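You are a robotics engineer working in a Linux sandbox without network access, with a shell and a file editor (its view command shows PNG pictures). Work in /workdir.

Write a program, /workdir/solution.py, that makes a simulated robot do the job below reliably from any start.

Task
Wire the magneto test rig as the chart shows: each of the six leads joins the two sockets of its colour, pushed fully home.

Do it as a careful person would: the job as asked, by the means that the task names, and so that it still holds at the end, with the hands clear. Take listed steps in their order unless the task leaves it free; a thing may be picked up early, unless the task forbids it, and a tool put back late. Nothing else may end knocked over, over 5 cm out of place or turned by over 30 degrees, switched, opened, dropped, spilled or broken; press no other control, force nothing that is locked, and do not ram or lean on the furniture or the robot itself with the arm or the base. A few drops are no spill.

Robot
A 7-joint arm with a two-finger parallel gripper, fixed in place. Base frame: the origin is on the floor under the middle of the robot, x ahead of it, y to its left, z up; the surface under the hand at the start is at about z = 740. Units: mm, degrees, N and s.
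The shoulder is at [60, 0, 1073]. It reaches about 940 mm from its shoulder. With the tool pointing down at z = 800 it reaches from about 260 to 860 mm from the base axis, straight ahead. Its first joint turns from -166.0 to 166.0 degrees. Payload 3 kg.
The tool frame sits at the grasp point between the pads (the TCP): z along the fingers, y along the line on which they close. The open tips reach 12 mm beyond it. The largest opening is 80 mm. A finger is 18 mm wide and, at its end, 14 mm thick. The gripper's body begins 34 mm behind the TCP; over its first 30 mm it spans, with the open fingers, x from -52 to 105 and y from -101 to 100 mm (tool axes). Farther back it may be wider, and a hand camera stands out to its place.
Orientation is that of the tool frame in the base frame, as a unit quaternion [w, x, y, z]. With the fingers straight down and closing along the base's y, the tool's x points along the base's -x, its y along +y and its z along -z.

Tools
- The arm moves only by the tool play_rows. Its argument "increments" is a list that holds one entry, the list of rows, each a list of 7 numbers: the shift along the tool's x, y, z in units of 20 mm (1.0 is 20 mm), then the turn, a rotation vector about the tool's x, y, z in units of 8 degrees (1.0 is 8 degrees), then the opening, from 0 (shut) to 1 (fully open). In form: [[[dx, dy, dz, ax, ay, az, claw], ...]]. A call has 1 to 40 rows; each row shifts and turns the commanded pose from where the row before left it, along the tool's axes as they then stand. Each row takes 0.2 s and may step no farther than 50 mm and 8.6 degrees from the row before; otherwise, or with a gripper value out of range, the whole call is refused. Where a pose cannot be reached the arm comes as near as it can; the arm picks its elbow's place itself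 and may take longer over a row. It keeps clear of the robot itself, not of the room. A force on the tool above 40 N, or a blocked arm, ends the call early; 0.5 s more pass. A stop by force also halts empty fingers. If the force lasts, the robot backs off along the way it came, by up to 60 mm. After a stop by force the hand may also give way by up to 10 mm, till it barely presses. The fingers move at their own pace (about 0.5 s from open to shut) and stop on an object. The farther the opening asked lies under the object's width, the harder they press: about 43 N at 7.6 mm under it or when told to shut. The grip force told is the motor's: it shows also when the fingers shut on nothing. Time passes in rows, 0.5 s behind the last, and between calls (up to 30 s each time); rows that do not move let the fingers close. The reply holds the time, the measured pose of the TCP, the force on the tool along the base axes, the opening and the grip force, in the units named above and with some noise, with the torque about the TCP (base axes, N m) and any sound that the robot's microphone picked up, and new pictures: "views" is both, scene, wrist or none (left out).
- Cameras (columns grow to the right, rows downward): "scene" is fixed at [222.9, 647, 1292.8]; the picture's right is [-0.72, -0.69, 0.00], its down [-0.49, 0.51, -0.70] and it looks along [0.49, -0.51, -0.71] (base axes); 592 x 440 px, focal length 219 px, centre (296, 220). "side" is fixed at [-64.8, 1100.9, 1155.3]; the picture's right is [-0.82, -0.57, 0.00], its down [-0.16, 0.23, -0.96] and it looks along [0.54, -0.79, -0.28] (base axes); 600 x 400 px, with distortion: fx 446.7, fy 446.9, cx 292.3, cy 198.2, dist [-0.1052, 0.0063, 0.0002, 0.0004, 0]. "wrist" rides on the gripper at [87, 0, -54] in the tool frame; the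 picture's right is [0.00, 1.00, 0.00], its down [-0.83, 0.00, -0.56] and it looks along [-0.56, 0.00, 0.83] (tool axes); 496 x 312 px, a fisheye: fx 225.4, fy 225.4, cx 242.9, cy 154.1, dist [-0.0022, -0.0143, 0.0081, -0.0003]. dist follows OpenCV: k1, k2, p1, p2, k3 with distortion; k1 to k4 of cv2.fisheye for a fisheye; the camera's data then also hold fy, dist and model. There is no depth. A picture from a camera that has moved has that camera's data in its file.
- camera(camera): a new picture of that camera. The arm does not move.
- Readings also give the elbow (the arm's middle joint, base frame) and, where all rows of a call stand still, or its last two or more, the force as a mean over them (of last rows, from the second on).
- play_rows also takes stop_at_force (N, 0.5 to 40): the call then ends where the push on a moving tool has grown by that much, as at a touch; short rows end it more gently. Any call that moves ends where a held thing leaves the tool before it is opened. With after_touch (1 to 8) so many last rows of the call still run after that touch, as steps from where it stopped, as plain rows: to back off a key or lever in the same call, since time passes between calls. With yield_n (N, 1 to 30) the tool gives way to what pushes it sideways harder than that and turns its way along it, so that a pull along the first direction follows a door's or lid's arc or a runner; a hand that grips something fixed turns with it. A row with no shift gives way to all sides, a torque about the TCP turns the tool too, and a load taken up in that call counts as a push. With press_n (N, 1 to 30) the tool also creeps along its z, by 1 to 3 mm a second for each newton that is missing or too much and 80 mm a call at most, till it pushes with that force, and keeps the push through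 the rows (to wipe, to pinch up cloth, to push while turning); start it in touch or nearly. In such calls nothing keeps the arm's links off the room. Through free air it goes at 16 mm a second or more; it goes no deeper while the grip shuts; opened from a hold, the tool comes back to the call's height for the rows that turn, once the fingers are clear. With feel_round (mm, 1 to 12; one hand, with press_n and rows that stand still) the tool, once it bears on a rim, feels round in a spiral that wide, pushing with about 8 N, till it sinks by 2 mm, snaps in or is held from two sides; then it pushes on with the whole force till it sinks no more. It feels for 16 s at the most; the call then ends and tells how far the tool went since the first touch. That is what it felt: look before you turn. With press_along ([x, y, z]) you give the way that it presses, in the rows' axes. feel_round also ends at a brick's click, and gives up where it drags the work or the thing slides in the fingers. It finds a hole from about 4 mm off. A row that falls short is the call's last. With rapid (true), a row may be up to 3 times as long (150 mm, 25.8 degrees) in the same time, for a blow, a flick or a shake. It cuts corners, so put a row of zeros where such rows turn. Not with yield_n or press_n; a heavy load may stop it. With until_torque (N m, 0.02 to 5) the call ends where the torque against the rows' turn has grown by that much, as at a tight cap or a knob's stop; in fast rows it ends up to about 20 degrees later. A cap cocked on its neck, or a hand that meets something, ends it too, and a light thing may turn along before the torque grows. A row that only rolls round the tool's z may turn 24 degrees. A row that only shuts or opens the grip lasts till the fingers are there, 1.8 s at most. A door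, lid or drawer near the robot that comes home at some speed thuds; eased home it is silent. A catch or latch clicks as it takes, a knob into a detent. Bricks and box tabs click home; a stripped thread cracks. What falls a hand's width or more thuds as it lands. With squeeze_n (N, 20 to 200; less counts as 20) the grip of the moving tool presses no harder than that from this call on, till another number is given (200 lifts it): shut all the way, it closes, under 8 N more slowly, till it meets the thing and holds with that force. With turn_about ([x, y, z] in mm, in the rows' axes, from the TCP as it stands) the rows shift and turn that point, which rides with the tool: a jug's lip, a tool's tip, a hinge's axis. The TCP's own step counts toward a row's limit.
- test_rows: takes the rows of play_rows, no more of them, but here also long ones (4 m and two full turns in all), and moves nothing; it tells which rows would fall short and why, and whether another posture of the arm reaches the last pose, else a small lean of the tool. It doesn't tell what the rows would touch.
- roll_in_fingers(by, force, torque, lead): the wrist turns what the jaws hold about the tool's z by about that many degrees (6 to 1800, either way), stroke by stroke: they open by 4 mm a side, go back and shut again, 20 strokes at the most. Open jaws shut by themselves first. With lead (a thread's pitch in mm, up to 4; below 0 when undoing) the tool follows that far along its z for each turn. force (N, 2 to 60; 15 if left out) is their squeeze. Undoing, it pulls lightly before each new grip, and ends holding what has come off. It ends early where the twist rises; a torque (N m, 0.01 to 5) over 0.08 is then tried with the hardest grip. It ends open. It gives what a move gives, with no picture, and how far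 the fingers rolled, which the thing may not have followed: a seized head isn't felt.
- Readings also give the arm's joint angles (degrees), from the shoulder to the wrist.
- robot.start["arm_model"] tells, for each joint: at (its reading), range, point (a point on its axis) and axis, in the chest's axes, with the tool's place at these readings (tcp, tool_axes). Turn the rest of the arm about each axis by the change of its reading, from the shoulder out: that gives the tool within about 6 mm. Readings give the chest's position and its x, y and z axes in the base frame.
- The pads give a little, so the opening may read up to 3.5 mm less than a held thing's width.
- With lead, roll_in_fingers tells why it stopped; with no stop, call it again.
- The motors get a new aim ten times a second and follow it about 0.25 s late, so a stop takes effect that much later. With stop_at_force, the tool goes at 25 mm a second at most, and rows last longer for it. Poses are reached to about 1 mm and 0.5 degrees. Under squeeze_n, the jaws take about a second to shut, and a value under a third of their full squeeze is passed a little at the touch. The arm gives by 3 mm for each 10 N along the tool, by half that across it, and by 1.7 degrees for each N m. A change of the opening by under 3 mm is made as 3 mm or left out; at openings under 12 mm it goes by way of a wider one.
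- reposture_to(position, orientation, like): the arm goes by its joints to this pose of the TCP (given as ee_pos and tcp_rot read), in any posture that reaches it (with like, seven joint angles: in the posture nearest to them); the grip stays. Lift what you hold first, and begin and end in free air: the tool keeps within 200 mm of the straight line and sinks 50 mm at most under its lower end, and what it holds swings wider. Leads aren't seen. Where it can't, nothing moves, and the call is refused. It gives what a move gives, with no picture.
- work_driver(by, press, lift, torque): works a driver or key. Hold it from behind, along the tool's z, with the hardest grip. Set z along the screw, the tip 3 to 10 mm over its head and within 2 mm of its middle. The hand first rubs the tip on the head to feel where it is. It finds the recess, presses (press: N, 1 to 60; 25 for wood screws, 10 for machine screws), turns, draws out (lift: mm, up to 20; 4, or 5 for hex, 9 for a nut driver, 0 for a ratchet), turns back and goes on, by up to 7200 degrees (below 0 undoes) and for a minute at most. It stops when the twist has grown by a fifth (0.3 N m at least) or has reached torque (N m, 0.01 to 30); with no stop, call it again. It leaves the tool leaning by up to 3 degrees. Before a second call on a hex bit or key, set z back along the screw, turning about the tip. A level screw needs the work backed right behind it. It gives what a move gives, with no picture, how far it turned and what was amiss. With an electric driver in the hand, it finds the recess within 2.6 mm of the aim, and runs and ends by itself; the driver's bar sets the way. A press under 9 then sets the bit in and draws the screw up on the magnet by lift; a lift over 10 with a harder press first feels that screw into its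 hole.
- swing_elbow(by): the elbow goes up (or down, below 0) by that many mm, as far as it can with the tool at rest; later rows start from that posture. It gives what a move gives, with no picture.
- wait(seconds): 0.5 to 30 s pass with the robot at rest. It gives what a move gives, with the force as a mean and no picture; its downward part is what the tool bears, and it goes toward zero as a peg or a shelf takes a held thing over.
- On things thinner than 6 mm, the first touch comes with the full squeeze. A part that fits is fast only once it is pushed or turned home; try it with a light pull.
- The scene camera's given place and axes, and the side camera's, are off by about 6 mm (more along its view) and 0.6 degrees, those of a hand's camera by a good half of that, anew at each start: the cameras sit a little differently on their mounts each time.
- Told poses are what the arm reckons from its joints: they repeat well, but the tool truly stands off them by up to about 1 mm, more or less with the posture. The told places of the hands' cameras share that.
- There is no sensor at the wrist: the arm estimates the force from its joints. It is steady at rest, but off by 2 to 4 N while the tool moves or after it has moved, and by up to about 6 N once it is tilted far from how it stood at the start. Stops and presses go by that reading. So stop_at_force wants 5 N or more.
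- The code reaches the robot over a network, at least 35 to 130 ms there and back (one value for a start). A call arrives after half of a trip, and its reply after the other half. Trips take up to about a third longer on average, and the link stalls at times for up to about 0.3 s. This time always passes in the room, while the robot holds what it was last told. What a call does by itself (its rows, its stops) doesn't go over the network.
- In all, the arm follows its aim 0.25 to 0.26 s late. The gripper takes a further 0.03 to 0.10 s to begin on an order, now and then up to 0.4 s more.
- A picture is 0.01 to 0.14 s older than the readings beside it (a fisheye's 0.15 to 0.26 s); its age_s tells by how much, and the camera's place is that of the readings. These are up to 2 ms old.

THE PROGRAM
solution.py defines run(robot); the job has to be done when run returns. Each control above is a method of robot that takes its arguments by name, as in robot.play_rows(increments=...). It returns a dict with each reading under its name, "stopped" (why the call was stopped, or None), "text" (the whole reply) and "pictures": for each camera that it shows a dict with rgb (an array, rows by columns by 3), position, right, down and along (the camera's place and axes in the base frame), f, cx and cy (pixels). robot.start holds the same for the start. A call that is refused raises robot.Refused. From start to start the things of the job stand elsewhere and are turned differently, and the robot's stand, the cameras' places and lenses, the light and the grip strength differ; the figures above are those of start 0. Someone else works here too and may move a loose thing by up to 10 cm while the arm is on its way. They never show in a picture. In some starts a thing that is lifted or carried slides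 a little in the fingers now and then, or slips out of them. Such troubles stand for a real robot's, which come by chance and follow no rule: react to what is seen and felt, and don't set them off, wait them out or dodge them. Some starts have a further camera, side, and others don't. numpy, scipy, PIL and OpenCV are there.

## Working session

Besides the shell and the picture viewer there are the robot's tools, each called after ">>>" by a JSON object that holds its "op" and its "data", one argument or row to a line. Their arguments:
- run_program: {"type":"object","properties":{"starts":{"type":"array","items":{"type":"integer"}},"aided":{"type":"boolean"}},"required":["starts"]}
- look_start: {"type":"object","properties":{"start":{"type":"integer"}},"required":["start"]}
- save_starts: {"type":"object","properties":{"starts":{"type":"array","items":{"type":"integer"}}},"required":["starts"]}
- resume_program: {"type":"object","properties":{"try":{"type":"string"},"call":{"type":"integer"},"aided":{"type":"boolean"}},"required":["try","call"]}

Start 0 reads:
clock: 0.0
ee_pos: [509.5, 30.1, 1091.5]
tcp_rot: [0.0, 0.0, 1.0, 0.0]
contact_force: [0.0, 0.0, 0.0]
ft_torque: [0.0, 0.0, 0.0]
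finger_gap: 80.0
gripper_force: 0.1
joint angles: [3.8, -17.6, 0.1, 134.6, 0.0, 63.0, 3.8]
elbow: [43.0, -1.0, 1399.1]
chest position: [0.0, -0.2, 1073.1]
chest axes: [[1.0, 0.0, 0.0], [0.0, 1.0, 0.0], [0.0, 0.0, 1.0]]
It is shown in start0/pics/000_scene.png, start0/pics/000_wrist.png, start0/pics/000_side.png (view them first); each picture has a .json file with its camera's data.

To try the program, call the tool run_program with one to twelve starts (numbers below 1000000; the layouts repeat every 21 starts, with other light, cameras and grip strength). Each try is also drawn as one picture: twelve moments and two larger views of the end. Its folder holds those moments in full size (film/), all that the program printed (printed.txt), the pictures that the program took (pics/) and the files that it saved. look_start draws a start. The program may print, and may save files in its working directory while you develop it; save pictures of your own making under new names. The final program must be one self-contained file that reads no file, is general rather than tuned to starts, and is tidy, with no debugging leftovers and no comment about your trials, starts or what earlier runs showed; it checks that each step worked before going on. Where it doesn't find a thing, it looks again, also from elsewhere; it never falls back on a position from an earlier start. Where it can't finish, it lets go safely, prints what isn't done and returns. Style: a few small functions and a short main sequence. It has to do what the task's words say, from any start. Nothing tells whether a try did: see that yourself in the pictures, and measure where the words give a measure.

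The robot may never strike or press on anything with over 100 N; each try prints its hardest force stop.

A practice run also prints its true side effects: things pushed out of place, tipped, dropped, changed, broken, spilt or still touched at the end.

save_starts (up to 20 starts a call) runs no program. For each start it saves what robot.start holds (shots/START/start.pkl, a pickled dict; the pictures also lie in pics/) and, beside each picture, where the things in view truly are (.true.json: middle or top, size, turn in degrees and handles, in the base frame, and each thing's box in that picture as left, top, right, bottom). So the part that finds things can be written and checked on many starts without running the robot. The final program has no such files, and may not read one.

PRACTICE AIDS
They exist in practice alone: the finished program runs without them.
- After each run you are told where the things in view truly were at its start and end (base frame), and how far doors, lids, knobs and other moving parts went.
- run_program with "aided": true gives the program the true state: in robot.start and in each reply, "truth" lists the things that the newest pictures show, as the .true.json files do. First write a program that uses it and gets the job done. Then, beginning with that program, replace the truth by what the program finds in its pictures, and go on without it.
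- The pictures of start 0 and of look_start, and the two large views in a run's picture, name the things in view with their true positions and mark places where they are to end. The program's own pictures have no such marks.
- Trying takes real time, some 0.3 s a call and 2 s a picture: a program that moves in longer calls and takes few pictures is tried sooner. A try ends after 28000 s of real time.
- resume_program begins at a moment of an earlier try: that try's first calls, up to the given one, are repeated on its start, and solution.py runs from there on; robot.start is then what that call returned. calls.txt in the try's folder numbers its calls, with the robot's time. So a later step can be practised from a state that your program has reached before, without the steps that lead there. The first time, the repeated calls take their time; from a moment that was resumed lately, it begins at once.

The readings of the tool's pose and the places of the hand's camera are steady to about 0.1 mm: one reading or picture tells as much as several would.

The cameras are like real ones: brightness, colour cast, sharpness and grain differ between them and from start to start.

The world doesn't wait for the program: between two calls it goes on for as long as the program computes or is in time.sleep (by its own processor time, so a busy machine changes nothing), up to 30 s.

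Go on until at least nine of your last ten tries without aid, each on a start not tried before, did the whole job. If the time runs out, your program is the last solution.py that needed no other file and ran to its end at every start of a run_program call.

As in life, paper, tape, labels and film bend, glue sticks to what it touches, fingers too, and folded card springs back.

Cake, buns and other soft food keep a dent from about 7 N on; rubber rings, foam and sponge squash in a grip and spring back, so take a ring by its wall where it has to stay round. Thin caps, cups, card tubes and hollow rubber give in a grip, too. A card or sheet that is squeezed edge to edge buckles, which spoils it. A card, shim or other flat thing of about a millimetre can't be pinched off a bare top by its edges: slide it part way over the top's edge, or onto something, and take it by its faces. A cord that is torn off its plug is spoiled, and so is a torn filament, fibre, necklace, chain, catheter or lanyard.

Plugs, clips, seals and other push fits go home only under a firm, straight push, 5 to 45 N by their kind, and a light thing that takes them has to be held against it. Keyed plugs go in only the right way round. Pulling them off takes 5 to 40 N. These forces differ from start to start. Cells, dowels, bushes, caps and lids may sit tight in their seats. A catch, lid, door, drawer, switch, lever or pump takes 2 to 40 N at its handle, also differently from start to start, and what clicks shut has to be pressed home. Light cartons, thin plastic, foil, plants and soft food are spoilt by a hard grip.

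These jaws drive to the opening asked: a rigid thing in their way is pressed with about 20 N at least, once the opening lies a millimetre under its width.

```bash
cd /workdir; ls -laR . | head -50; cat start0/pics/*.json; nproc; free -g; python3 -c "import cv2, scipy, numpy; print(cv2.__version__, scipy.__version__, numpy.__version__)"
```

```text
.:
total 16
drwxr-xr-x  4 agent agent 4096 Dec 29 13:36 .
drwxr-xr-x 22 root  root  4096 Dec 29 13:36 ..
drwxr-xr-x  2 agent agent 4096 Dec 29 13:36 pics
drwxr-xr-x  3 agent agent 4096 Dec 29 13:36 start0

./pics:
total 8
drwxr-xr-x 2 agent agent 4096 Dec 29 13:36 .
drwxr-xr-x 4 agent agent 4096 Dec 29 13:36 ..

./start0:
total 12
drwxr-xr-x 3 agent agent 4096 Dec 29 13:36 .
drwxr-xr-x 4 agent agent 4096 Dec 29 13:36 ..
drwxr-xr-x 2 agent agent 4096 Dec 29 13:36 pics

./start0/pics:
total 984
drwxr-xr-x 2 agent agent   4096 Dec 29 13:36 .
drwxr-xr-x 3 agent agent   4096 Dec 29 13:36 ..
-rw-r--r-- 1 agent agent    197 Jan  1  1970 000_scene.json
-rw-r--r-- 1 agent agent 367453 Jan  1  1970 000_scene.png
-rw-r--r-- 1 agent agent    274 Jan  1  1970 000_side.json
-rw-r--r-- 1 agent agent 371962 Jan  1  1970 000_side.png
-rw-r--r-- 1 agent agent    268 Jan  1  1970 000_wrist.json
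-rw-r--r-- 1 agent agent 245652 Jan  1  1970 000_wrist.png
{"position": [222.9, 647.0, 1292.8], "right": [-0.7191, -0.6949, 0.0], "down": [-0.4933, 0.5105, -0.7043], "along": [0.4894, -0.5065, -0.7099], "f": 218.8, "cx": 296.0, "cy": 220.0, "age_s": 0.077}{"position": [-64.8, 1100.9, 1155.3], "right": [-0.8244, -0.566, 0.0], "down": [-0.1586, 0.231, -0.9599], "along": [0.5433, -0.7914, -0.2802], "f": 446.7, "cx": 292.3, "cy": 198.2, "fy": 446.9, "dist": [-0.1052, 0.0063, 0.0002, 0.0004, 0], "model": "radial", "age_s": 0.095}{"position": [423.3, 30.4, 1145.5], "right": [0.0002, 1.0, 0.0009], "down": [0.827, -0.0006, 0.5622], "along": [0.5622, 0.0006, -0.827], "f": 225.4, "cx": 242.9, "cy": 154.1, "fy": 225.4, "dist": [-0.0022, -0.0143, 0.0081, -0.0003], "model": "fisheye", "age_s": 0.211}2
               total        used        free      shared  buff/cache   available
Mem:               3           0           3           0           0           3
Swap:              0           0           0
4.12.0 1.16.1 2.3.5
```

View /workdir/start0/pics/000_scene.png

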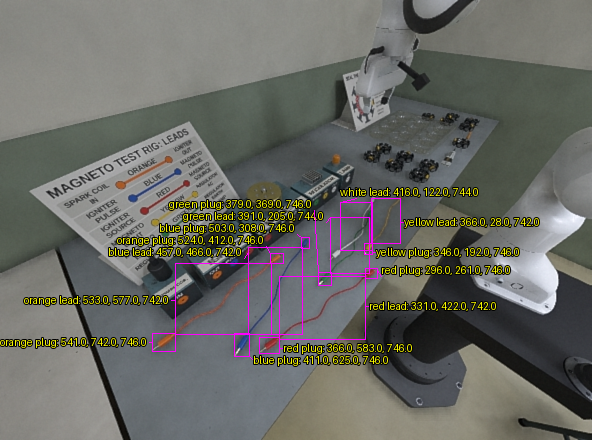

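View /workdir/start0/pics/000_wrist.png

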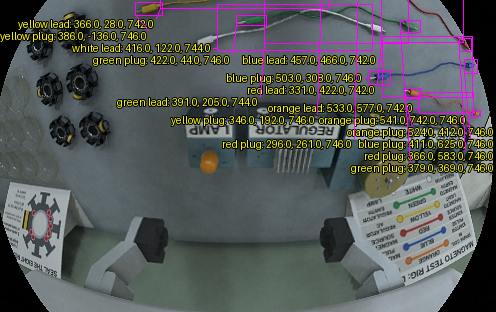

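View /workdir/start0/pics/000_side.png

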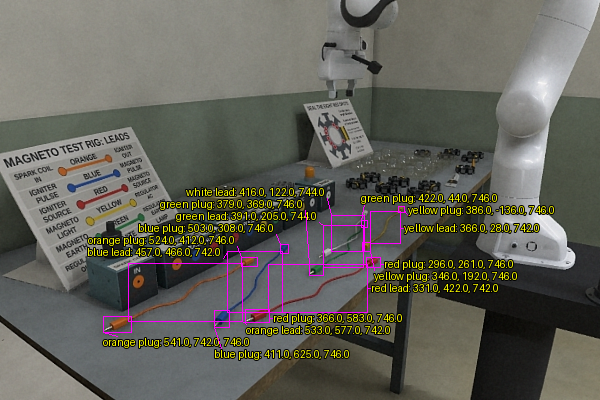

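>>> {"op": "save_starts", "data": {
  "starts": [0,1,2,3,4,5,6,7,8,9,10,11,12,13,14,15,16,17,18,19]
}}

```text
shots/0: start.pkl, pics/000_scene.true.json, pics/000_wrist.true.json, pics/000_side.true.json
shots/1: start.pkl, pics/000_scene.true.json, pics/000_wrist.true.json, pics/000_side.true.json
shots/2: start.pkl, pics/000_scene.true.json, pics/000_wrist.true.json, pics/000_side.true.json
shots/3: start.pkl, pics/000_scene.true.json, pics/000_wrist.true.json, pics/000_side.true.json
shots/4: start.pkl, pics/000_scene.true.json, pics/000_wrist.true.json, pics/000_side.true.json
shots/5: start.pkl, pics/000_scene.true.json, pics/000_wrist.true.json, pics/000_side.true.json
shots/6: start.pkl, pics/000_scene.true.json, pics/000_wrist.true.json, pics/000_side.true.json
shots/7: start.pkl, pics/000_scene.true.json, pics/000_wrist.true.json, pics/000_side.true.json
shots/8: start.pkl, pics/000_scene.true.json, pics/000_wrist.true.json, pics/000_side.true.json
shots/9: start.pkl, pics/000_scene.true.json, pics/000_wrist.true.json, pics/000_side.true.json
shots/10: start.pkl, pics/000_scene.true.json, pics/000_wrist.true.json, pics/000_side.true.json
shots/11: start.pkl, pics/000_scene.true.json, pics/000_wrist.true.json, pics/000_side.true.json
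shots/12: start.pkl, pics/000_scene.true.json, pics/000_wrist.true.json, pics/000_side.true.json
shots/13: start.pkl, pics/000_scene.true.json, pics/000_wrist.true.json, pics/000_side.true.json
shots/14: start.pkl, pics/000_scene.true.json, pics/000_wrist.true.json, pics/000_side.true.json
shots/15: start.pkl, pics/000_scene.true.json, pics/000_wrist.true.json, pics/000_side.true.json
shots/16: start.pkl, pics/000_scene.true.json, pics/000_wrist.true.json, pics/000_side.true.json
shots/17: start.pkl, pics/000_scene.true.json, pics/000_wrist.true.json, pics/000_side.true.json
shots/18: start.pkl, pics/000_scene.true.json, pics/000_wrist.true.json, pics/000_side.true.json
shots/19: start.pkl, pics/000_scene.true.json, pics/000_wrist.true.json, pics/000_side.true.json
```

```bash
cd /workdir; ls -R shots/0; cat shots/0/pics/000_scene.true.json | head -c 6000; echo; python3 -c "
import pickle
d=pickle.load(open('shots/0/start.pkl','rb'))
for k,v in d.items():
    if k=='pictures':
        for c,p in v.items():
            print(c,{kk:(vv if kk!='rgb' else vv.shape) for kk,vv in p.items()})
    else: print(k,v)
"
```

```text
shots/0:
pics
start.pkl

shots/0/pics:
000_scene.json
000_scene.png
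000_scene.true.json
000_side.json
000_side.png
000_side.true.json
000_wrist.json
000_wrist.png
000_wrist.true.json
{"time_s": 0.0, "things": [{"name": "orange lead", "centre": [533.0, 577.0, 742.0], "corners": [[525.0, 435.0, 746.0], [540.0, 719.0, 746.0], [540.0, 719.0, 746.0], [525.0, 435.0, 746.0]], "top_z": 746.0, "box": [175, 263, 271, 334]}, {"name": "orange plug", "centre": [541.0, 742.0, 746.0], "size": [12.0, 12.0, 50.0], "yaw": 20.0, "tilt": 90, "foot_top_z": [740.0, 752.0], "box": [152, 333, 175, 351]}, {"name": "orange plug", "centre": [524.0, 412.0, 746.0], "size": [12.0, 12.0, 50.0], "yaw": 32.0, "tilt": 90, "foot_top_z": [740.0, 752.0], "box": [270, 253, 283, 263]}, {"name": "blue lead", "centre": [457.0, 466.0, 742.0], "corners": [[497.0, 330.0, 746.0], [417.0, 603.0, 746.0], [417.0, 603.0, 746.0], [497.0, 330.0, 746.0]], "top_z": 746.0, "box": [248, 247, 302, 334]}, {"name": "blue plug", "centre": [411.0, 625.0, 746.0], "size": [12.0, 12.0, 50.0], "yaw": 179.0, "tilt": 90, "foot_top_z": [740.0, 752.0], "box": [234, 333, 249, 356]}, {"name": "blue plug", "centre": [503.0, 308.0, 746.0], "size": [12.0, 12.0, 50.0], "yaw": -179.0, "tilt": 90, "foot_top_z": [740.0, 752.0], "box": [301, 237, 309, 248]}, {"name": "red lead", "centre": [331.0, 422.0, 742.0], "corners": [[361.0, 561.0, 746.0], [361.0, 561.0, 746.0], [301.0, 283.0, 746.0], [301.0, 283.0, 746.0]], "top_z": 746.0, "box": [279, 276, 365, 339]}, {"name": "red plug", "centre": [366.0, 583.0, 746.0], "size": [12.0, 12.0, 50.0], "yaw": 6.0, "tilt": 90, "foot_top_z": [740.0, 752.0], "box": [259, 337, 279, 353]}, {"name": "red plug", "centre": [296.0, 261.0, 746.0], "size": [12.0, 12.0, 50.0], "yaw": 13.0, "tilt": 90, "foot_top_z": [740.0, 752.0], "box": [365, 268, 377, 278]}, {"name": "yellow lead", "centre":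 [366.0, 28.0, 742.0], "corners": [[383.0, -113.0, 746.0], [349.0, 169.0, 746.0], [349.0, 169.0, 746.0], [383.0, -113.0, 746.0]], "top_z": 746.0, "box": [371, 198, 400, 243]}, {"name": "yellow plug", "centre": [346.0, 192.0, 746.0], "size": [12.0, 12.0, 50.0], "yaw": 172.0, "tilt": 90, "foot_top_z": [740.0, 752.0], "box": [364, 243, 372, 254]}, {"name": "yellow plug", "centre": [386.0, -136.0, 746.0], "size": [12.0, 12.0, 50.0], "yaw": 173.0, "tilt": 90, "foot_top_z": [740.0, 752.0]}, {"name": "green lead", "centre": [391.0, 205.0, 744.0], "corners": [[417.0, 66.0, 747.0], [379.0, 346.0, 746.0], [379.0, 346.0, 746.0], [417.0, 66.0, 747.0]], "top_z": 747.0, "box": [330, 217, 369, 273]}, {"name": "green plug", "centre": [379.0, 369.0, 746.0], "size": [12.0, 12.0, 50.0], "yaw": -166.0, "tilt": 90, "foot_top_z": [740.0, 752.0], "box": [318, 272, 331, 285]}, {"name": "green plug", "centre": [422.0, 44.0, 746.0], "size": [12.0, 12.0, 50.0], "yaw": -76.0, "tilt": 88, "foot_top_z": [739.0, 753.0]}, {"name": "white lead", "centre": [416.0, 122.0, 744.0], "corners": [[451.0, -15.0, 746.0], [404.0, 261.0, 746.0], [404.0, 261.0, 746.0], [451.0, -15.0, 746.0]], "top_z": 746.0, "box": [340, 202, 372, 250]}]}
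stopped None
text clock: 0.0
ee_pos: [509.5, 30.1, 1091.5]
tcp_rot: [0.0, 0.0, 1.0, 0.0]
contact_force: [0.0, 0.0, 0.0]
ft_torque: [0.0, 0.0, 0.0]
finger_gap: 80.0
gripper_force: 0.1
joint angles: [3.8, -17.6, 0.1, 134.6, 0.0, 63.0, 3.8]
elbow: [43.0, -1.0, 1399.1]
chest position: [0.0, -0.2, 1073.1]
chest axes: [[1.0, 0.0, 0.0], [0.0, 1.0, 0.0], [0.0, 0.0, 1.0]]
clock 0.0
ee_pos [509.5, 30.1, 1091.5]
tcp_rot [0.0, 0.0, 1.0, 0.0]
contact_force [0.0, 0.0, 0.0]
ft_torque [0.0, 0.0, 0.0]
finger_gap 80.0
gripper_force 0.1
joint angles [3.8, -17.6, 0.1, 134.6, 0.0, 63.0, 3.8]
elbow [43.0, -1.0, 1399.1]
chest position [0.0, -0.2, 1073.1]
chest axes [[1.0, 0.0, 0.0], [0.0, 1.0, 0.0], [0.0, 0.0, 1.0]]
scene {'position': array([ 222.9,  647. , 1292.8]), 'right': array([-0.7191, -0.6949,  0.    ]), 'down': array([-0.4933,  0.5105, -0.7043]), 'along': array([ 0.4894, -0.5065, -0.7099]), 'f': 218.8, 'cx': 296.0, 'cy': 220.0, 'age_s': 0.077, 'rgb': (440, 592, 3)}
wrist {'position': array([ 423.3,   30.4, 1145.5]), 'right': array([2.e-04, 1.e+00, 9.e-04]), 'down': array([ 8.270e-01, -6.000e-04,  5.622e-01]), 'along': array([ 5.622e-01,  6.000e-04, -8.270e-01]), 'f': 225.4, 'cx': 242.9, 'cy': 154.1, 'fy': 225.4, 'dist': array([-0.0022, -0.0143,  0.0081, -0.0003]), 'model': 'fisheye', 'age_s': 0.211, 'rgb': (312, 496, 3)}
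side {'position': array([ -64.8, 1100.9, 1155.3]), 'right': array([-0.8244, -0.566 ,  0.    ]), 'down': array([-0.1586,  0.231 , -0.9599]), 'along': array([ 0.5433, -0.7914, -0.2802]), 'f': 446.7, 'cx': 292.3, 'cy': 198.2, 'fy': 446.9, 'dist': array([-0.1052,  0.0063,  0.0002,  0.0004,  0.    ]), 'model': 'radial', 'age_s': 0.095, 'rgb': (400, 600, 3)}
arm_model {'at': [3.76, -17.63, 0.07, 134.61, 0.03, 63.03, 3.85], 'range': [[-164.0, 164.0], [-99.0, 99.0], [-164.0, 164.0], [6.0, 174.0], [-164.0, 164.0], [-33.0, 179.0], [-209.0, 119.0]], 'point': [[60.0, 0.0, 0.0], [60.0, 0.0, 0.0], [-35.5, -6.3, 301.2], [42.9, -1.0, 326.1], [421.7, 24.3, 225.5], [421.7, 24.3, 225.5], [509.5, 30.1, 118.4]], 'axis': [[0.0, 0.0, 1.0], [-0.0656, 0.9978, 0.0], [-0.3022, -0.0199, 0.953], [-0.0667, 0.9978, -0.0004], [0.8892, 0.0593, -0.4537], [-0.0665, 0.9978, 0.0001], [-0.0002, 0.0001, -1.0]], 'slides': [False, False, False, False, False, False, False], 'tcp': [509.5, 30.1, 18.4], 'tool_axes': [[-1.0, 0.0006, 0.0002], [0.0006, 1.0, 0.0001], [-0.0002, 0.0001, -1.0]]}
```

>>> {"op": "save_starts", "data": {
  "starts": [20]
}}

```text
shots/20: start.pkl, pics/000_scene.true.json, pics/000_wrist.true.json, pics/000_side.true.json
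```

```bash
cd /workdir; mkdir -p v; cat > tile.py <<'E'
import sys, cv2, numpy as np
def tile(imgs, cols, scale=1):
    h=max(i.shape[0] for i in imgs); w=max(i.shape[1] for i in imgs)
    rows=(len(imgs)+cols-1)//cols
    o=np.zeros((rows*h,cols*w,3),np.uint8)
    for k,i in enumerate(imgs):
        o[k//cols*h:k//cols*h+i.shape[0],k%cols*w:k%cols*w+i.shape[1]]=i
    if scale!=1: o=cv2.resize(o,None,fx=scale,fy=scale,interpolation=cv2.INTER_CUBIC)
    return o
if __name__=='__main__':
    out,cols,scale=sys.argv[1],int(sys.argv[2]),float(sys.argv[3])
    ims=[]
    for f in sys.argv[4:]:
        i=cv2.imread(f); cv2.putText(i,f[-28:],(2,12),0,0.4,(0,255,255),1); ims.append(i)
    cv2.imwrite(out,tile(ims,cols,scale))
E
python3 tile.py v/a.png 3 1 shots/{0,1,2,3,4,5,6,7,8}/pics/000_scene.png
python3 tile.py v/b.png 3 1 shots/{0,1,2,3,4,5,6,7,8,9,10,11}/pics/000_wrist.png
python3 tile.py v/c.png 1 3 shots/0/pics/000_side.png
python3 tile.py v/d.png 1 3 shots/0/pics/000_wrist.png

```

```text
(no output)
```

View /workdir/v/a.png

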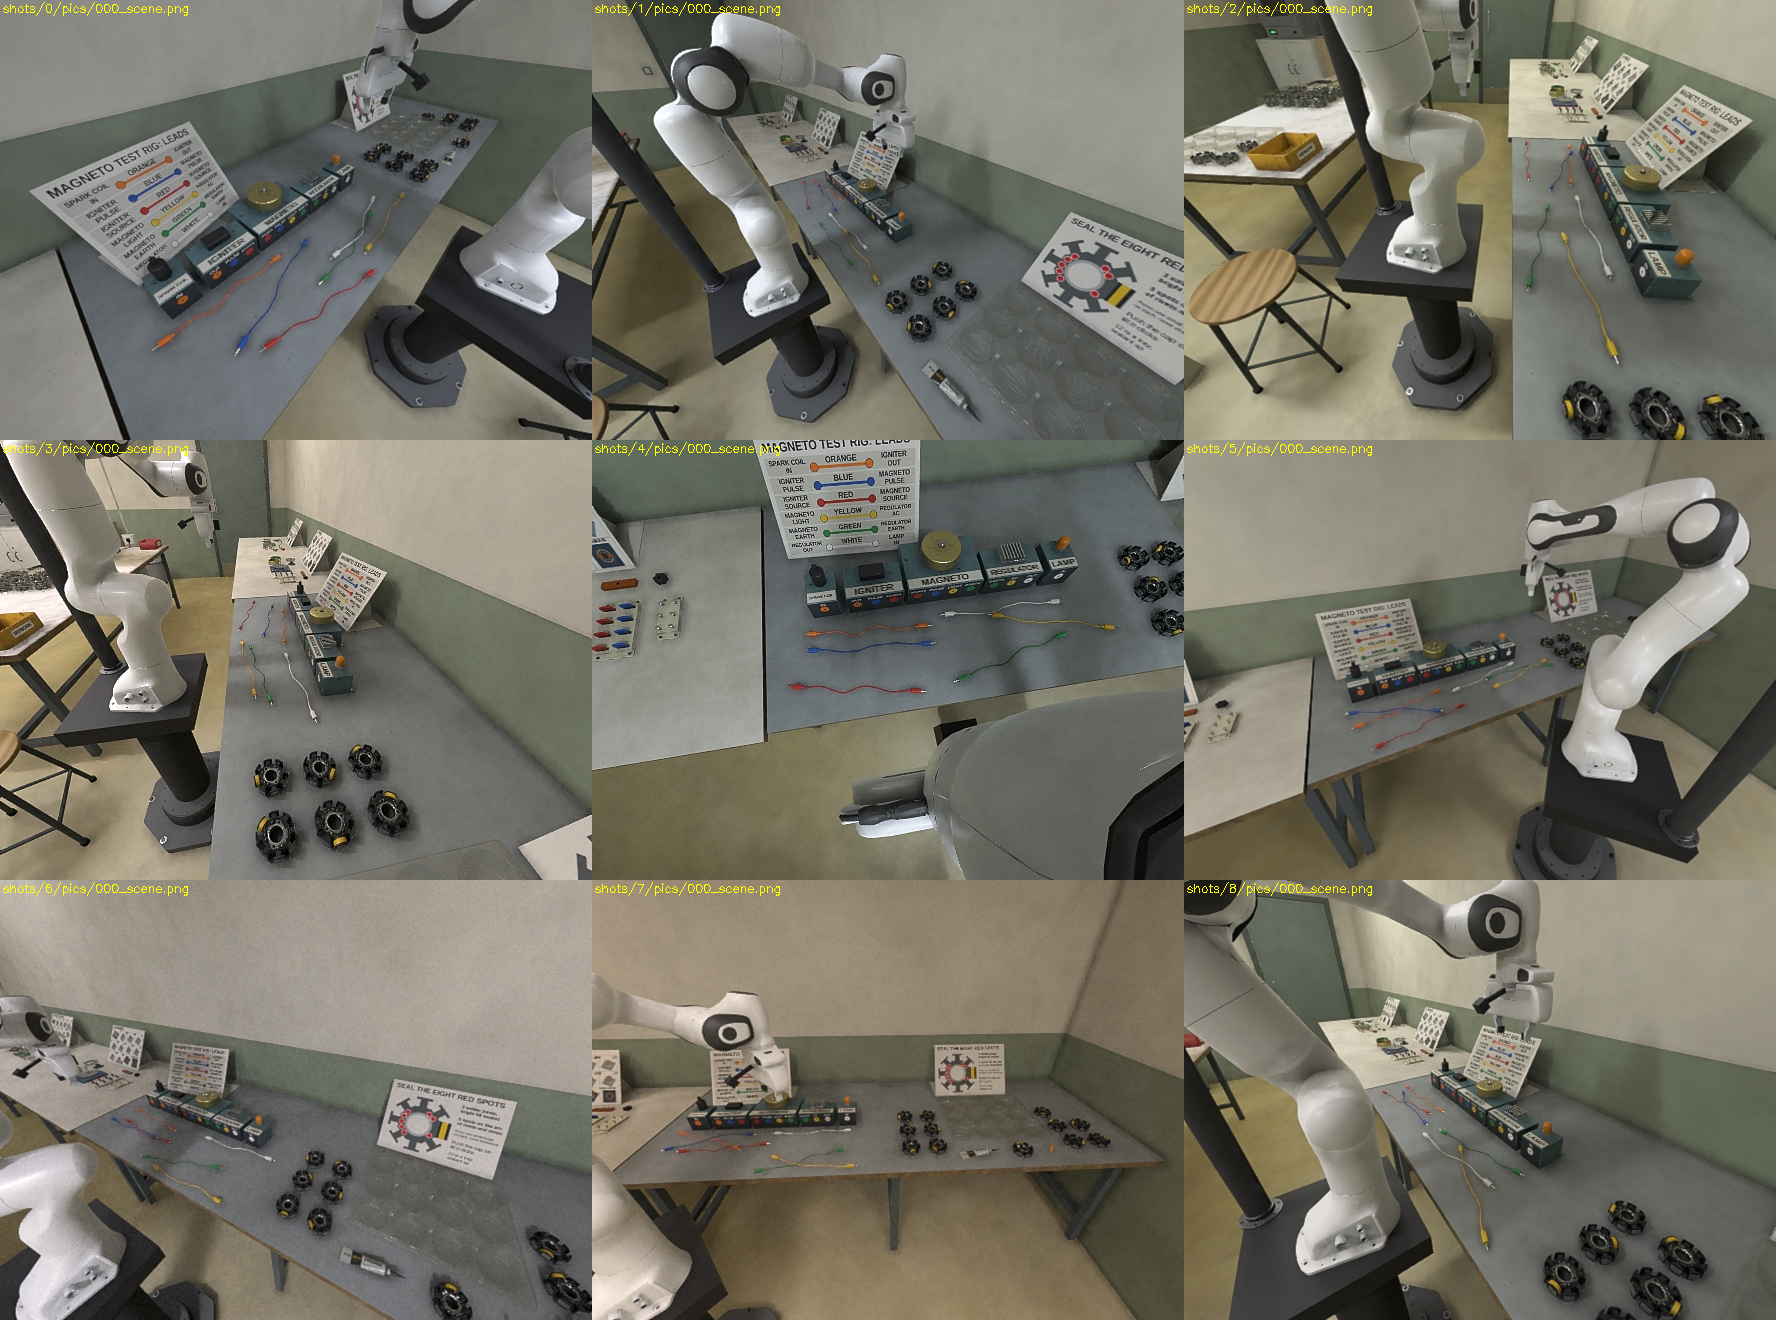

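View /workdir/v/b.png

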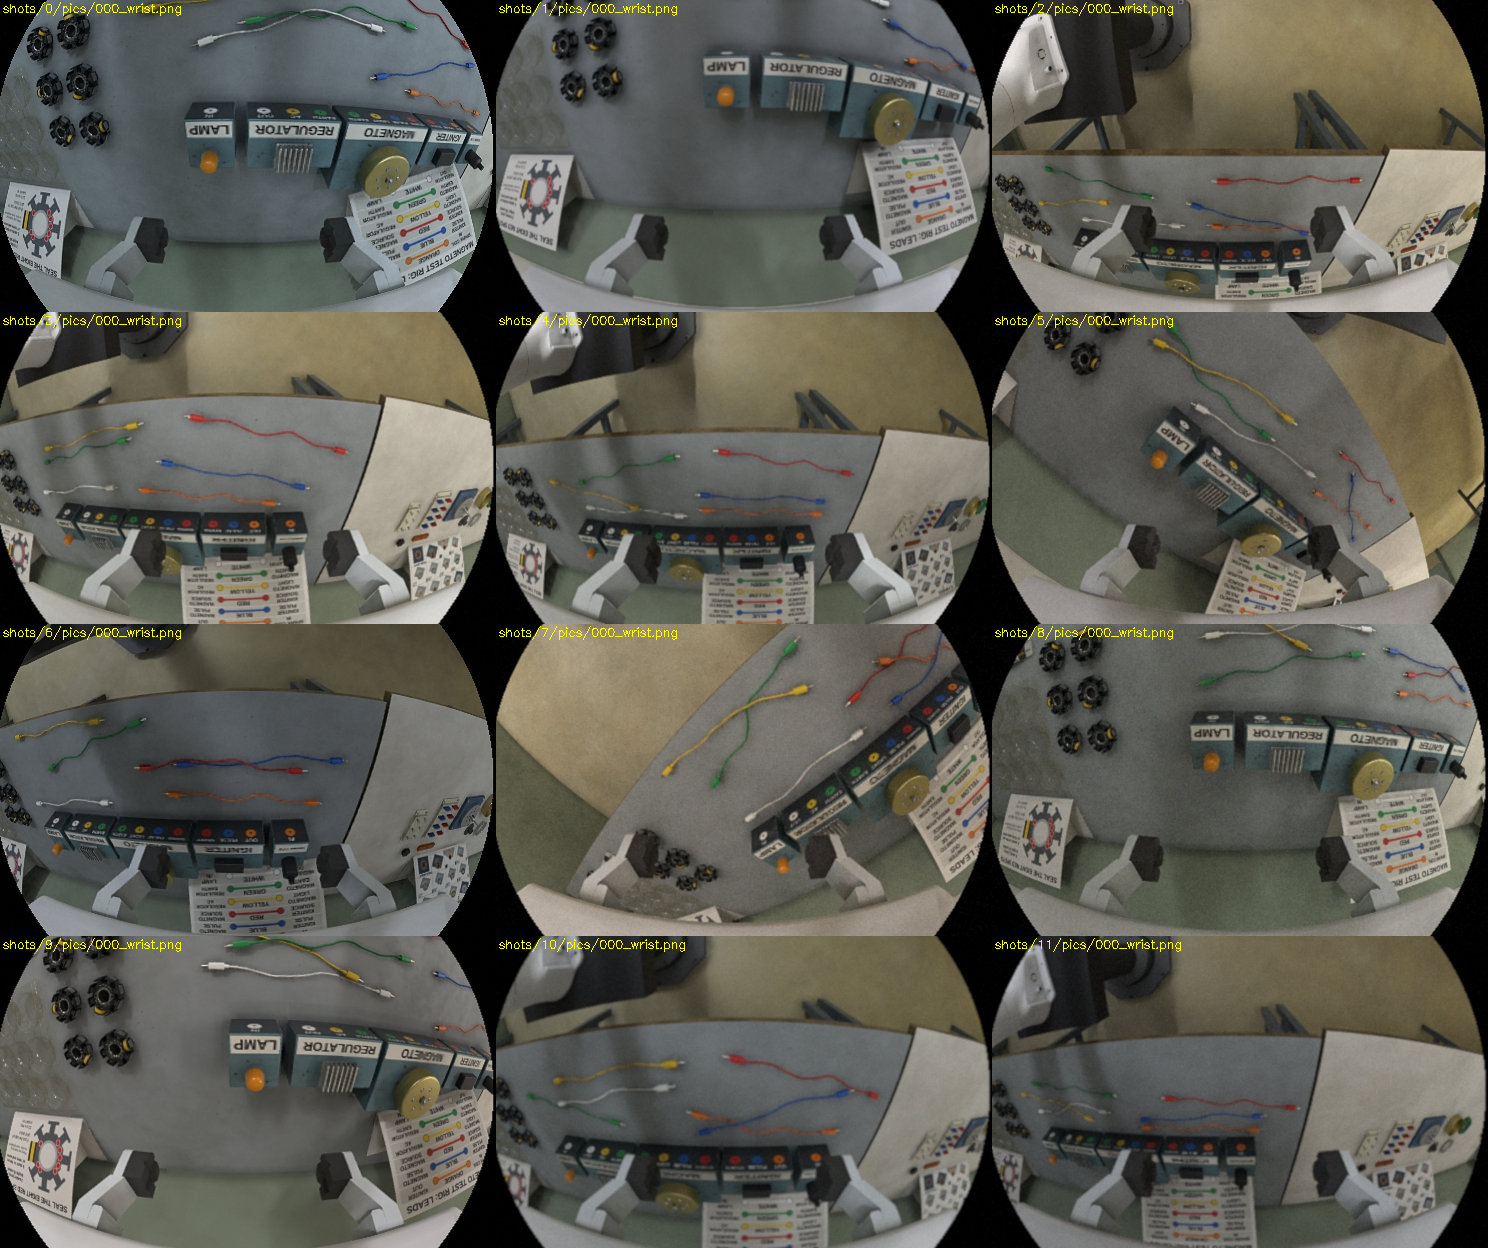

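View /workdir/v/c.png

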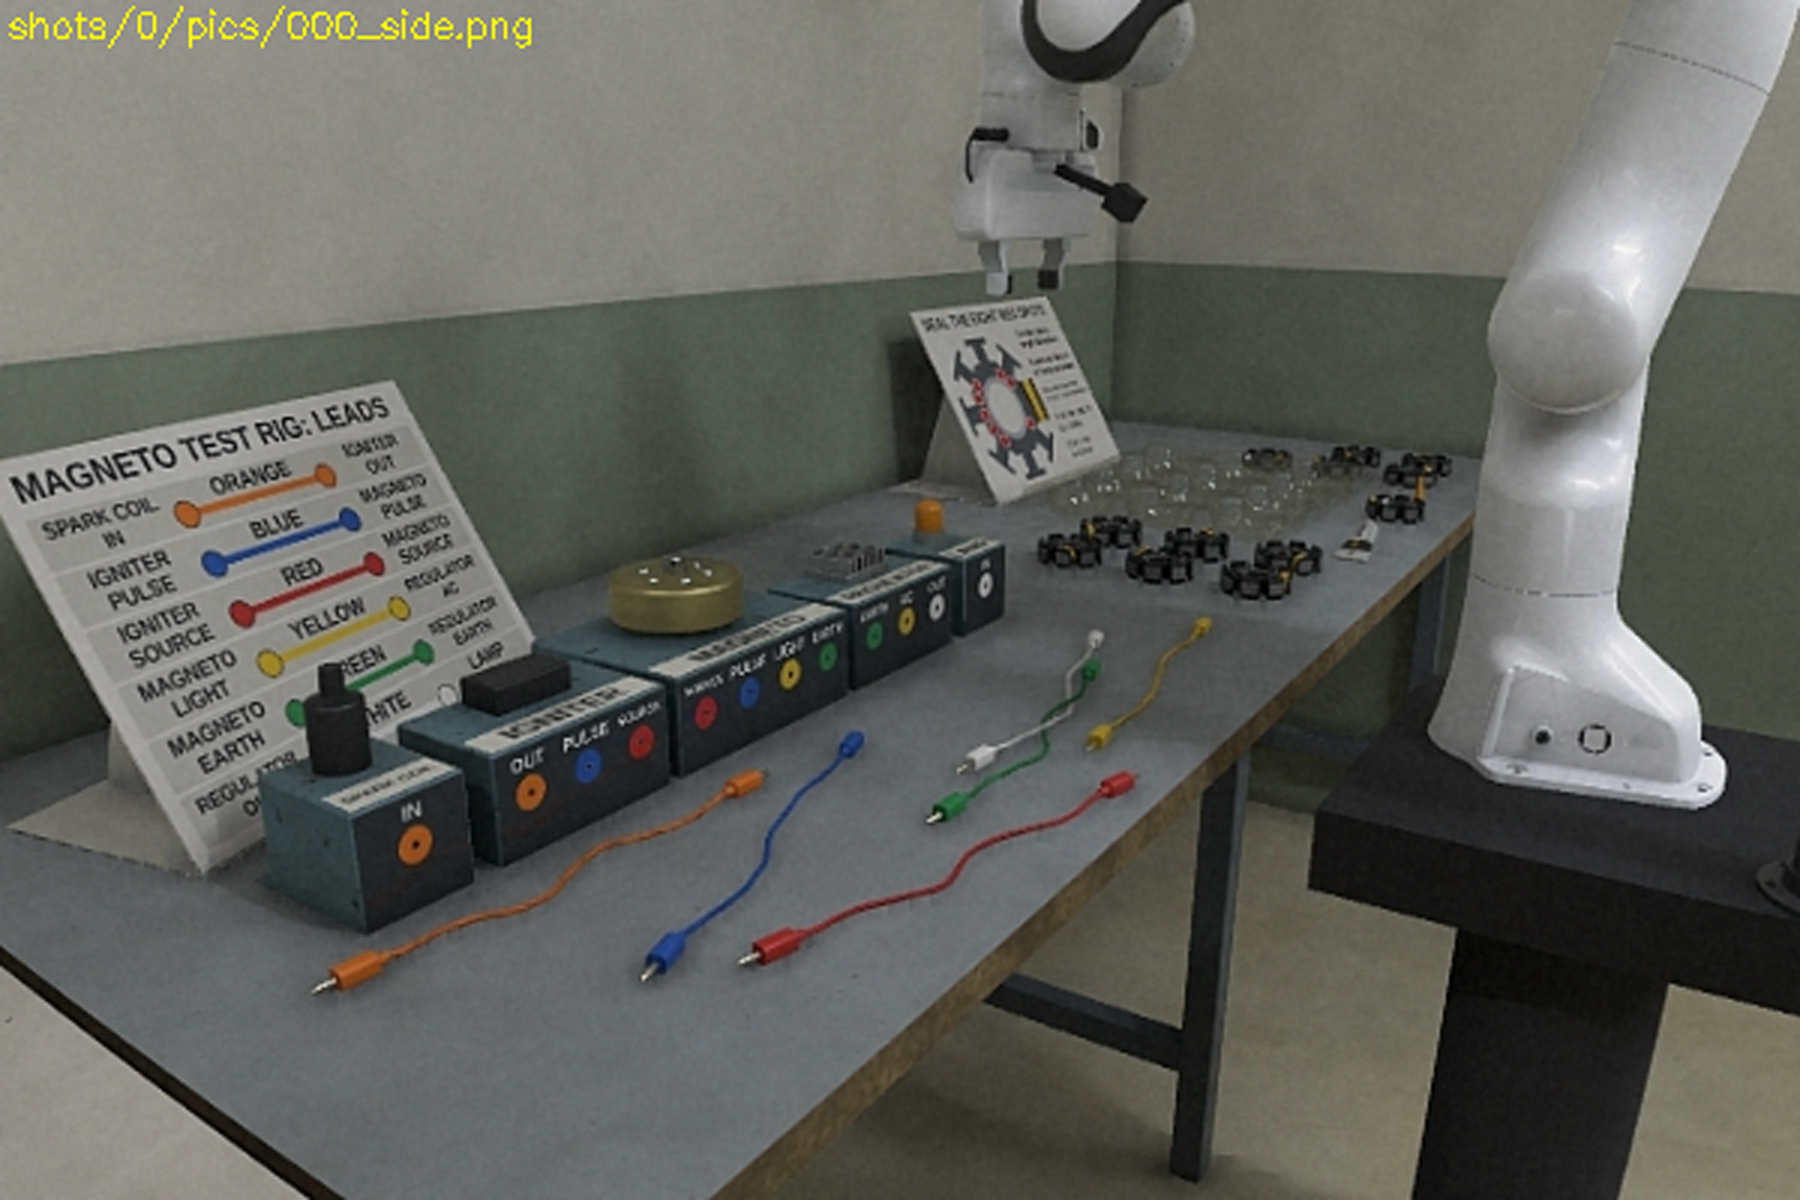

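```bash
cd /workdir; cat > tr.py <<'E'
import json,glob,pickle,numpy as np
def truth(s):
    T={}
    for f in glob.glob(f'shots/{s}/pics/*.true.json'):
        for t in json.load(open(f))['things']:
            T[(t['name'],tuple(t['centre']))]=t
    return list(T.values())
if __name__=='__main__':
  names=set()
  for s in range(21):
    d=pickle.load(open(f'shots/{s}/start.pkl','rb'))
    print(s,d['ee_pos'],d['tcp_rot'],d['joint angles'],d['chest position'],list(d['pictures']), d['pictures']['wrist']['f'],d['pictures']['wrist']['rgb'].shape)
    T=truth(s)
    for t in T: names.add(t['name'])
    print('   ',' '.join(f"{t['name'][0]}{[int(v) for v in t['centre']]}".replace(' ','') for t in sorted(T,key=lambda t:t['name']) if 'plug' in t['name']))
  print(names)
E
python3 tr.py; python3 -c "
from tr import *
for t in truth(0):
    if 'plug' not in t['name'] and 'lead' not in t['name']: print(t)
"
```

```text
0 [509.5, 30.1, 1091.5] [0.0, 0.0, 1.0, 0.0] [3.8, -17.6, 0.1, 134.6, 0.0, 63.0, 3.8] [0.0, -0.2, 1073.1] ['scene', 'wrist', 'side'] 225.4 (312, 496, 3)
    b[411,625,746] b[503,308,746] g[379,369,746] g[422,44,746] o[541,742,746] o[524,412,746] r[366,583,746] r[296,261,746] y[346,192,746] y[386,-136,746]
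1 [551.3, 1.5, 1156.5] [0.0, 0.0, 1.0, 0.0] [0.8, -12.5, -0.6, 119.8, -0.1, 72.6, 0.3] [0.0, 0.1, 1073.1] ['scene', 'wrist', 'side'] 225.4 (312, 496, 3)
    b[459,667,746] b[420,339,746] g[302,276,746] g[297,-54,746] o[455,748,746] o[498,421,746] r[303,449,746] w[378,315,746] y[378,143,746] y[339,-184,746]
2 [84.4, 432.0, 1064.3] [-0.001, 0.0, 1.0, 0.001] [73.8, -19.8, 12.2, 140.4, 4.9, 59.1, 82.8] [0.1, 0.0, 1073.0] ['scene', 'wrist', 'side'] 225.4 (312, 496, 3)
    b[535,640,746] b[410,335,746] g[385,216,746] g[307,-105,746] o[539,707,746] o[491,381,746] r[334,733,746] r[329,404,746] y[419,72,746] y[467,-255,746]
3 [228.5, 495.2, 1112.0] [0.0, 0.0, 1.0, 0.0] [70.1, -5.8, 1.1, 119.3, 0.1, 66.6, 71.1] [-0.0, -0.2, 1073.0] ['scene', 'wrist', 'side'] 225.4 (312, 496, 3)
    b[485,636,746] b[415,314,746] g[352,219,746] g[409,-106,746] o[538,565,746] o[499,238,746] r[382,718,746] r[306,397,746] y[316,257,746] y[361,-69,746]
4 [184.2, 435.4, 1140.6] [0.0, 0.001, 1.0, -0.001] [73.5, -18.9, 0.5, 128.5, 0.2, 70.5, 74.0] [-0.0, -0.0, 1072.9] ['scene', 'wrist', 'side'] 225.4 (312, 496, 3)
    b[523,669,746] b[492,340,746] g[375,273,746] g[457,-47,746] o[574,668,746] o[548,339,746] r[425,720,746] r[361,397,746] y[548,127,746] y[457,-190,746]
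5 [329.8, -356.2, 1152.4] [0.0, 0.0, 1.0, 0.0] [0.6, -30.2, -44.6, 127.2, -21.4, 76.3, -34.6] [-0.0, -0.2, 1073.2] ['scene', 'wrist', 'side'] 225.4 (312, 496, 3)
    b[902,105,746] b[596,-15,746] g[471,-280,746] g[218,-479,746] o[835,151,746] o[649,-121,746] r[709,201,746] r[521,-71,746] y[429,-232,746] y[251,-510,746]
6 [326.4, 454.7, 1081.4] [0.0, 0.0, 1.0, 0.0] [58.0, -3.9, 1.6, 121.6, 0.1, 62.3, 59.6] [-0.1, 0.0, 1073.0] ['scene', 'wrist', 'side'] 225.4 (312, 496, 3)
    b[454,657,746] b[462,327,746] g[363,247,746] g[459,-69,746] o[568,621,746] o[540,292,746] r[479,569,746] r[468,239,746] y[350,146,746] y[351,-184,746]
7 [479.4, 73.7, 1092.5] [0.0, 0.0, 1.0, 0.0] [8.9, -22.1, 1.0, 138.6, 0.4, 63.5, 9.6] [-0.0, -0.1, 1073.0] ['scene', 'wrist', 'side'] 225.4 (312, 496, 3)
    b[190,580,746] b[466,417,746] g[388,172,746] g[680,26,746] o[258,666,746] o[388,364,746] r[225,519,746] r[478,307,746] y[469,197,746] y[647,-77,746]
8 [468.0, -28.7, 1150.2] [0.0, 0.001, 1.0, 0.0] [-1.2, -27.0, -2.4, 134.2, -1.1, 72.8, -2.9] [0.1, 0.1, 1073.0] ['scene', 'wrist', 'side'] 225.4 (312, 496, 3)
    b[368,646,746] b[345,319,746] g[375,225,746] g[461,-93,746] o[408,701,746] o[443,373,746] r[291,704,746] r[389,390,746] y[377,100,746] y[259,-208,746]
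9 [542.8, -96.6, 1091.2] [0.0, 0.002, 1.0, 0.0] [3.3, -10.6, -13.9, 127.2, -2.8, 63.2, -9.0] [0.1, 0.0, 1073.1] ['scene', 'wrist', 'side'] 225.4 (312, 496, 3)
    b[396,664,746] b[422,335,746] g[416,227,746] g[439,-102,746] o[499,708,746] o[546,382,746] r[310,611,746] r[337,282,746] y[478,107,746] y[381,-209,746]
10 [189.8, 377.6, 1062.0] [0.0, 0.0, 1.0, 0.0] [69.6, -25.4, 1.4, 146.0, 0.6, 59.4, 70.5] [0.1, -0.1, 1073.1] ['scene', 'wrist', 'side'] 225.4 (312, 496, 3)
    b[361,604,746] b[472,294,746] g[452,71,746] g[374,-249,746] o[475,606,746] o[418,286,746] r[369,689,746] r[284,370,746] y[293,253,746] y[324,-76,746]
11 [126.3, 544.7, 1157.8] [0.0, 0.001, 1.0, 0.002] [81.2, -2.6, 1.8, 108.8, 0.1, 73.6, 83.1] [0.0, -0.1, 1072.9] ['scene', 'wrist', 'side'] 225.4 (312, 496, 3)
    b[442,611,746] b[458,282,746] g[371,194,746] g[326,-133,746] o[494,609,746] o[490,279,746] r[413,702,746] r[382,373,746] y[467,75,746] y[370,-237,746]
12 [407.8, 237.4, 1064.3] [0.0, 0.0, 1.0, 0.0] [33.7, -21.5, 0.5, 142.3, 0.3, 59.2, 34.1] [0.1, 0.1, 1073.1] ['scene', 'wrist', 'side'] 225.4 (312, 496, 3)
    b[816,294,746] b[592,52,746] g[479,-186,746] g[230,-403,746] o[773,178,746] o[514,-27,746] r[679,324,746] r[500,47,746] y[315,-91,746] y[157,-380,746]
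13 [372.0, 311.8, 1090.2] [0.0, 0.0, 1.0, 0.0] [44.4, -19.3, 0.5, 136.4, 0.2, 62.9, 44.8] [-0.1, 0.1, 1072.9] ['scene', 'wrist', 'side'] 225.4 (312, 496, 3)
    b[412,631,746] b[487,310,746] g[393,222,746] g[384,-108,746] o[470,641,746] o[535,318,746] r[290,650,746] r[309,321,746] y[363,211,746] y[345,-118,746]
14 [539.5, 63.7, 1054.9] [0.0, -0.001, 1.0, 0.0] [7.4, -9.8, 0.1, 132.3, 0.0, 57.5, 7.5] [-0.0, 0.1, 1073.1] ['scene', 'wrist', 'side'] 225.4 (312, 496, 3)
    b[241,598,746] b[468,363,746] g[510,220,746] g[796,70,746] o[219,672,746] o[396,403,746] r[150,477,746] r[445,330,746] y[365,279,746] y[573,23,746]
15 [52.1, 522.5, 1148.2] [0.0, 0.0, 1.0, 0.0] [65.2, -7.6, 24.3, 115.0, 3.3, 71.9, 88.3] [-0.0, 0.1, 1073.0] ['scene', 'wrist', 'side'] 225.4 (312, 496, 3)
    b[372,681,746] b[450,361,746] g[489,101,746] g[355,-199,746] o[418,685,746] o[391,357,746] r[322,724,746] r[330,394,746] y[261,293,746] y[251,-37,746]
16 [402.7, 79.0, 1145.4] [-0.001, 0.0, 1.0, 0.0] [10.4, -37.8, 2.1, 142.9, 1.4, 74.9, 11.7] [0.1, -0.1, 1072.9] ['scene', 'wrist', 'side'] 225.4 (312, 496, 3)
    b[523,591,746] b[604,271,746] g[528,242,746] g[506,-83,746] o[575,690,746] o[632,367,746] r[459,692,746] r[525,369,746] y[407,120,746] y[497,-198,746]
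17 [386.4, 90.7, 1073.5] [0.0, 0.002, 1.0, 0.002] [23.5, -38.7, -7.4, 153.9, -4.9, 64.6, 20.0] [0.2, 0.0, 1072.9] ['scene', 'wrist', 'side'] 225.4 (312, 496, 3)
    b[507,671,746] b[510,341,746] g[511,124,746] g[607,-192,746] o[560,596,746] o[639,275,746] r[441,525,746] r[399,198,746] y[430,122,746] y[428,-208,746]
18 [402.2, 71.2, 1129.2] [-0.001, 0.0, 1.0, 0.0] [9.4, -38.0, 2.0, 145.4, 1.3, 72.6, 10.5] [-0.1, -0.0, 1072.9] ['scene', 'wrist', 'side'] 225.4 (312, 496, 3)
    b[347,771,746] b[328,442,746] g[384,392,746] g[466,73,746] o[484,743,746] o[474,413,746] r[301,843,746] r[327,514,746] y[272,214,746] y[348,-107,746]
19 [367.1, 317.4, 1139.6] [0.0, 0.0, 1.0, 0.0] [45.2, -21.0, 0.6, 130.5, 0.3, 70.4, 45.7] [0.0, -0.0, 1073.3] ['scene', 'wrist', 'side'] 225.4 (312, 496, 3)
    b[617,646,746] b[623,316,746] g[576,270,746] g[622,-57,746] o[544,487,746] o[620,165,746] r[449,591,746] r[398,265,746] y[532,283,746] y[539,-47,746]
20 [363.9, 320.7, 1081.8] [0.0, 0.0, 1.0, 0.0] [46.6, -18.7, 0.0, 137.1, 0.0, 61.7, 46.5] [-0.1, 0.1, 1073.0] ['scene', 'wrist', 'side'] 225.4 (312, 496, 3)
    b[452,667,746] b[444,337,746] g[578,165,746] g[559,-164,746] o[502,627,746] o[483,297,746] r[354,681,746] r[375,351,746] y[405,127,746] y[497,-190,746]
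{'blue lead', 'red plug', 'yellow plug', 'orange plug', 'green plug', 'white plug', 'white lead', 'orange lead', 'yellow lead', 'green lead', 'blue plug', 'red lead'}
```

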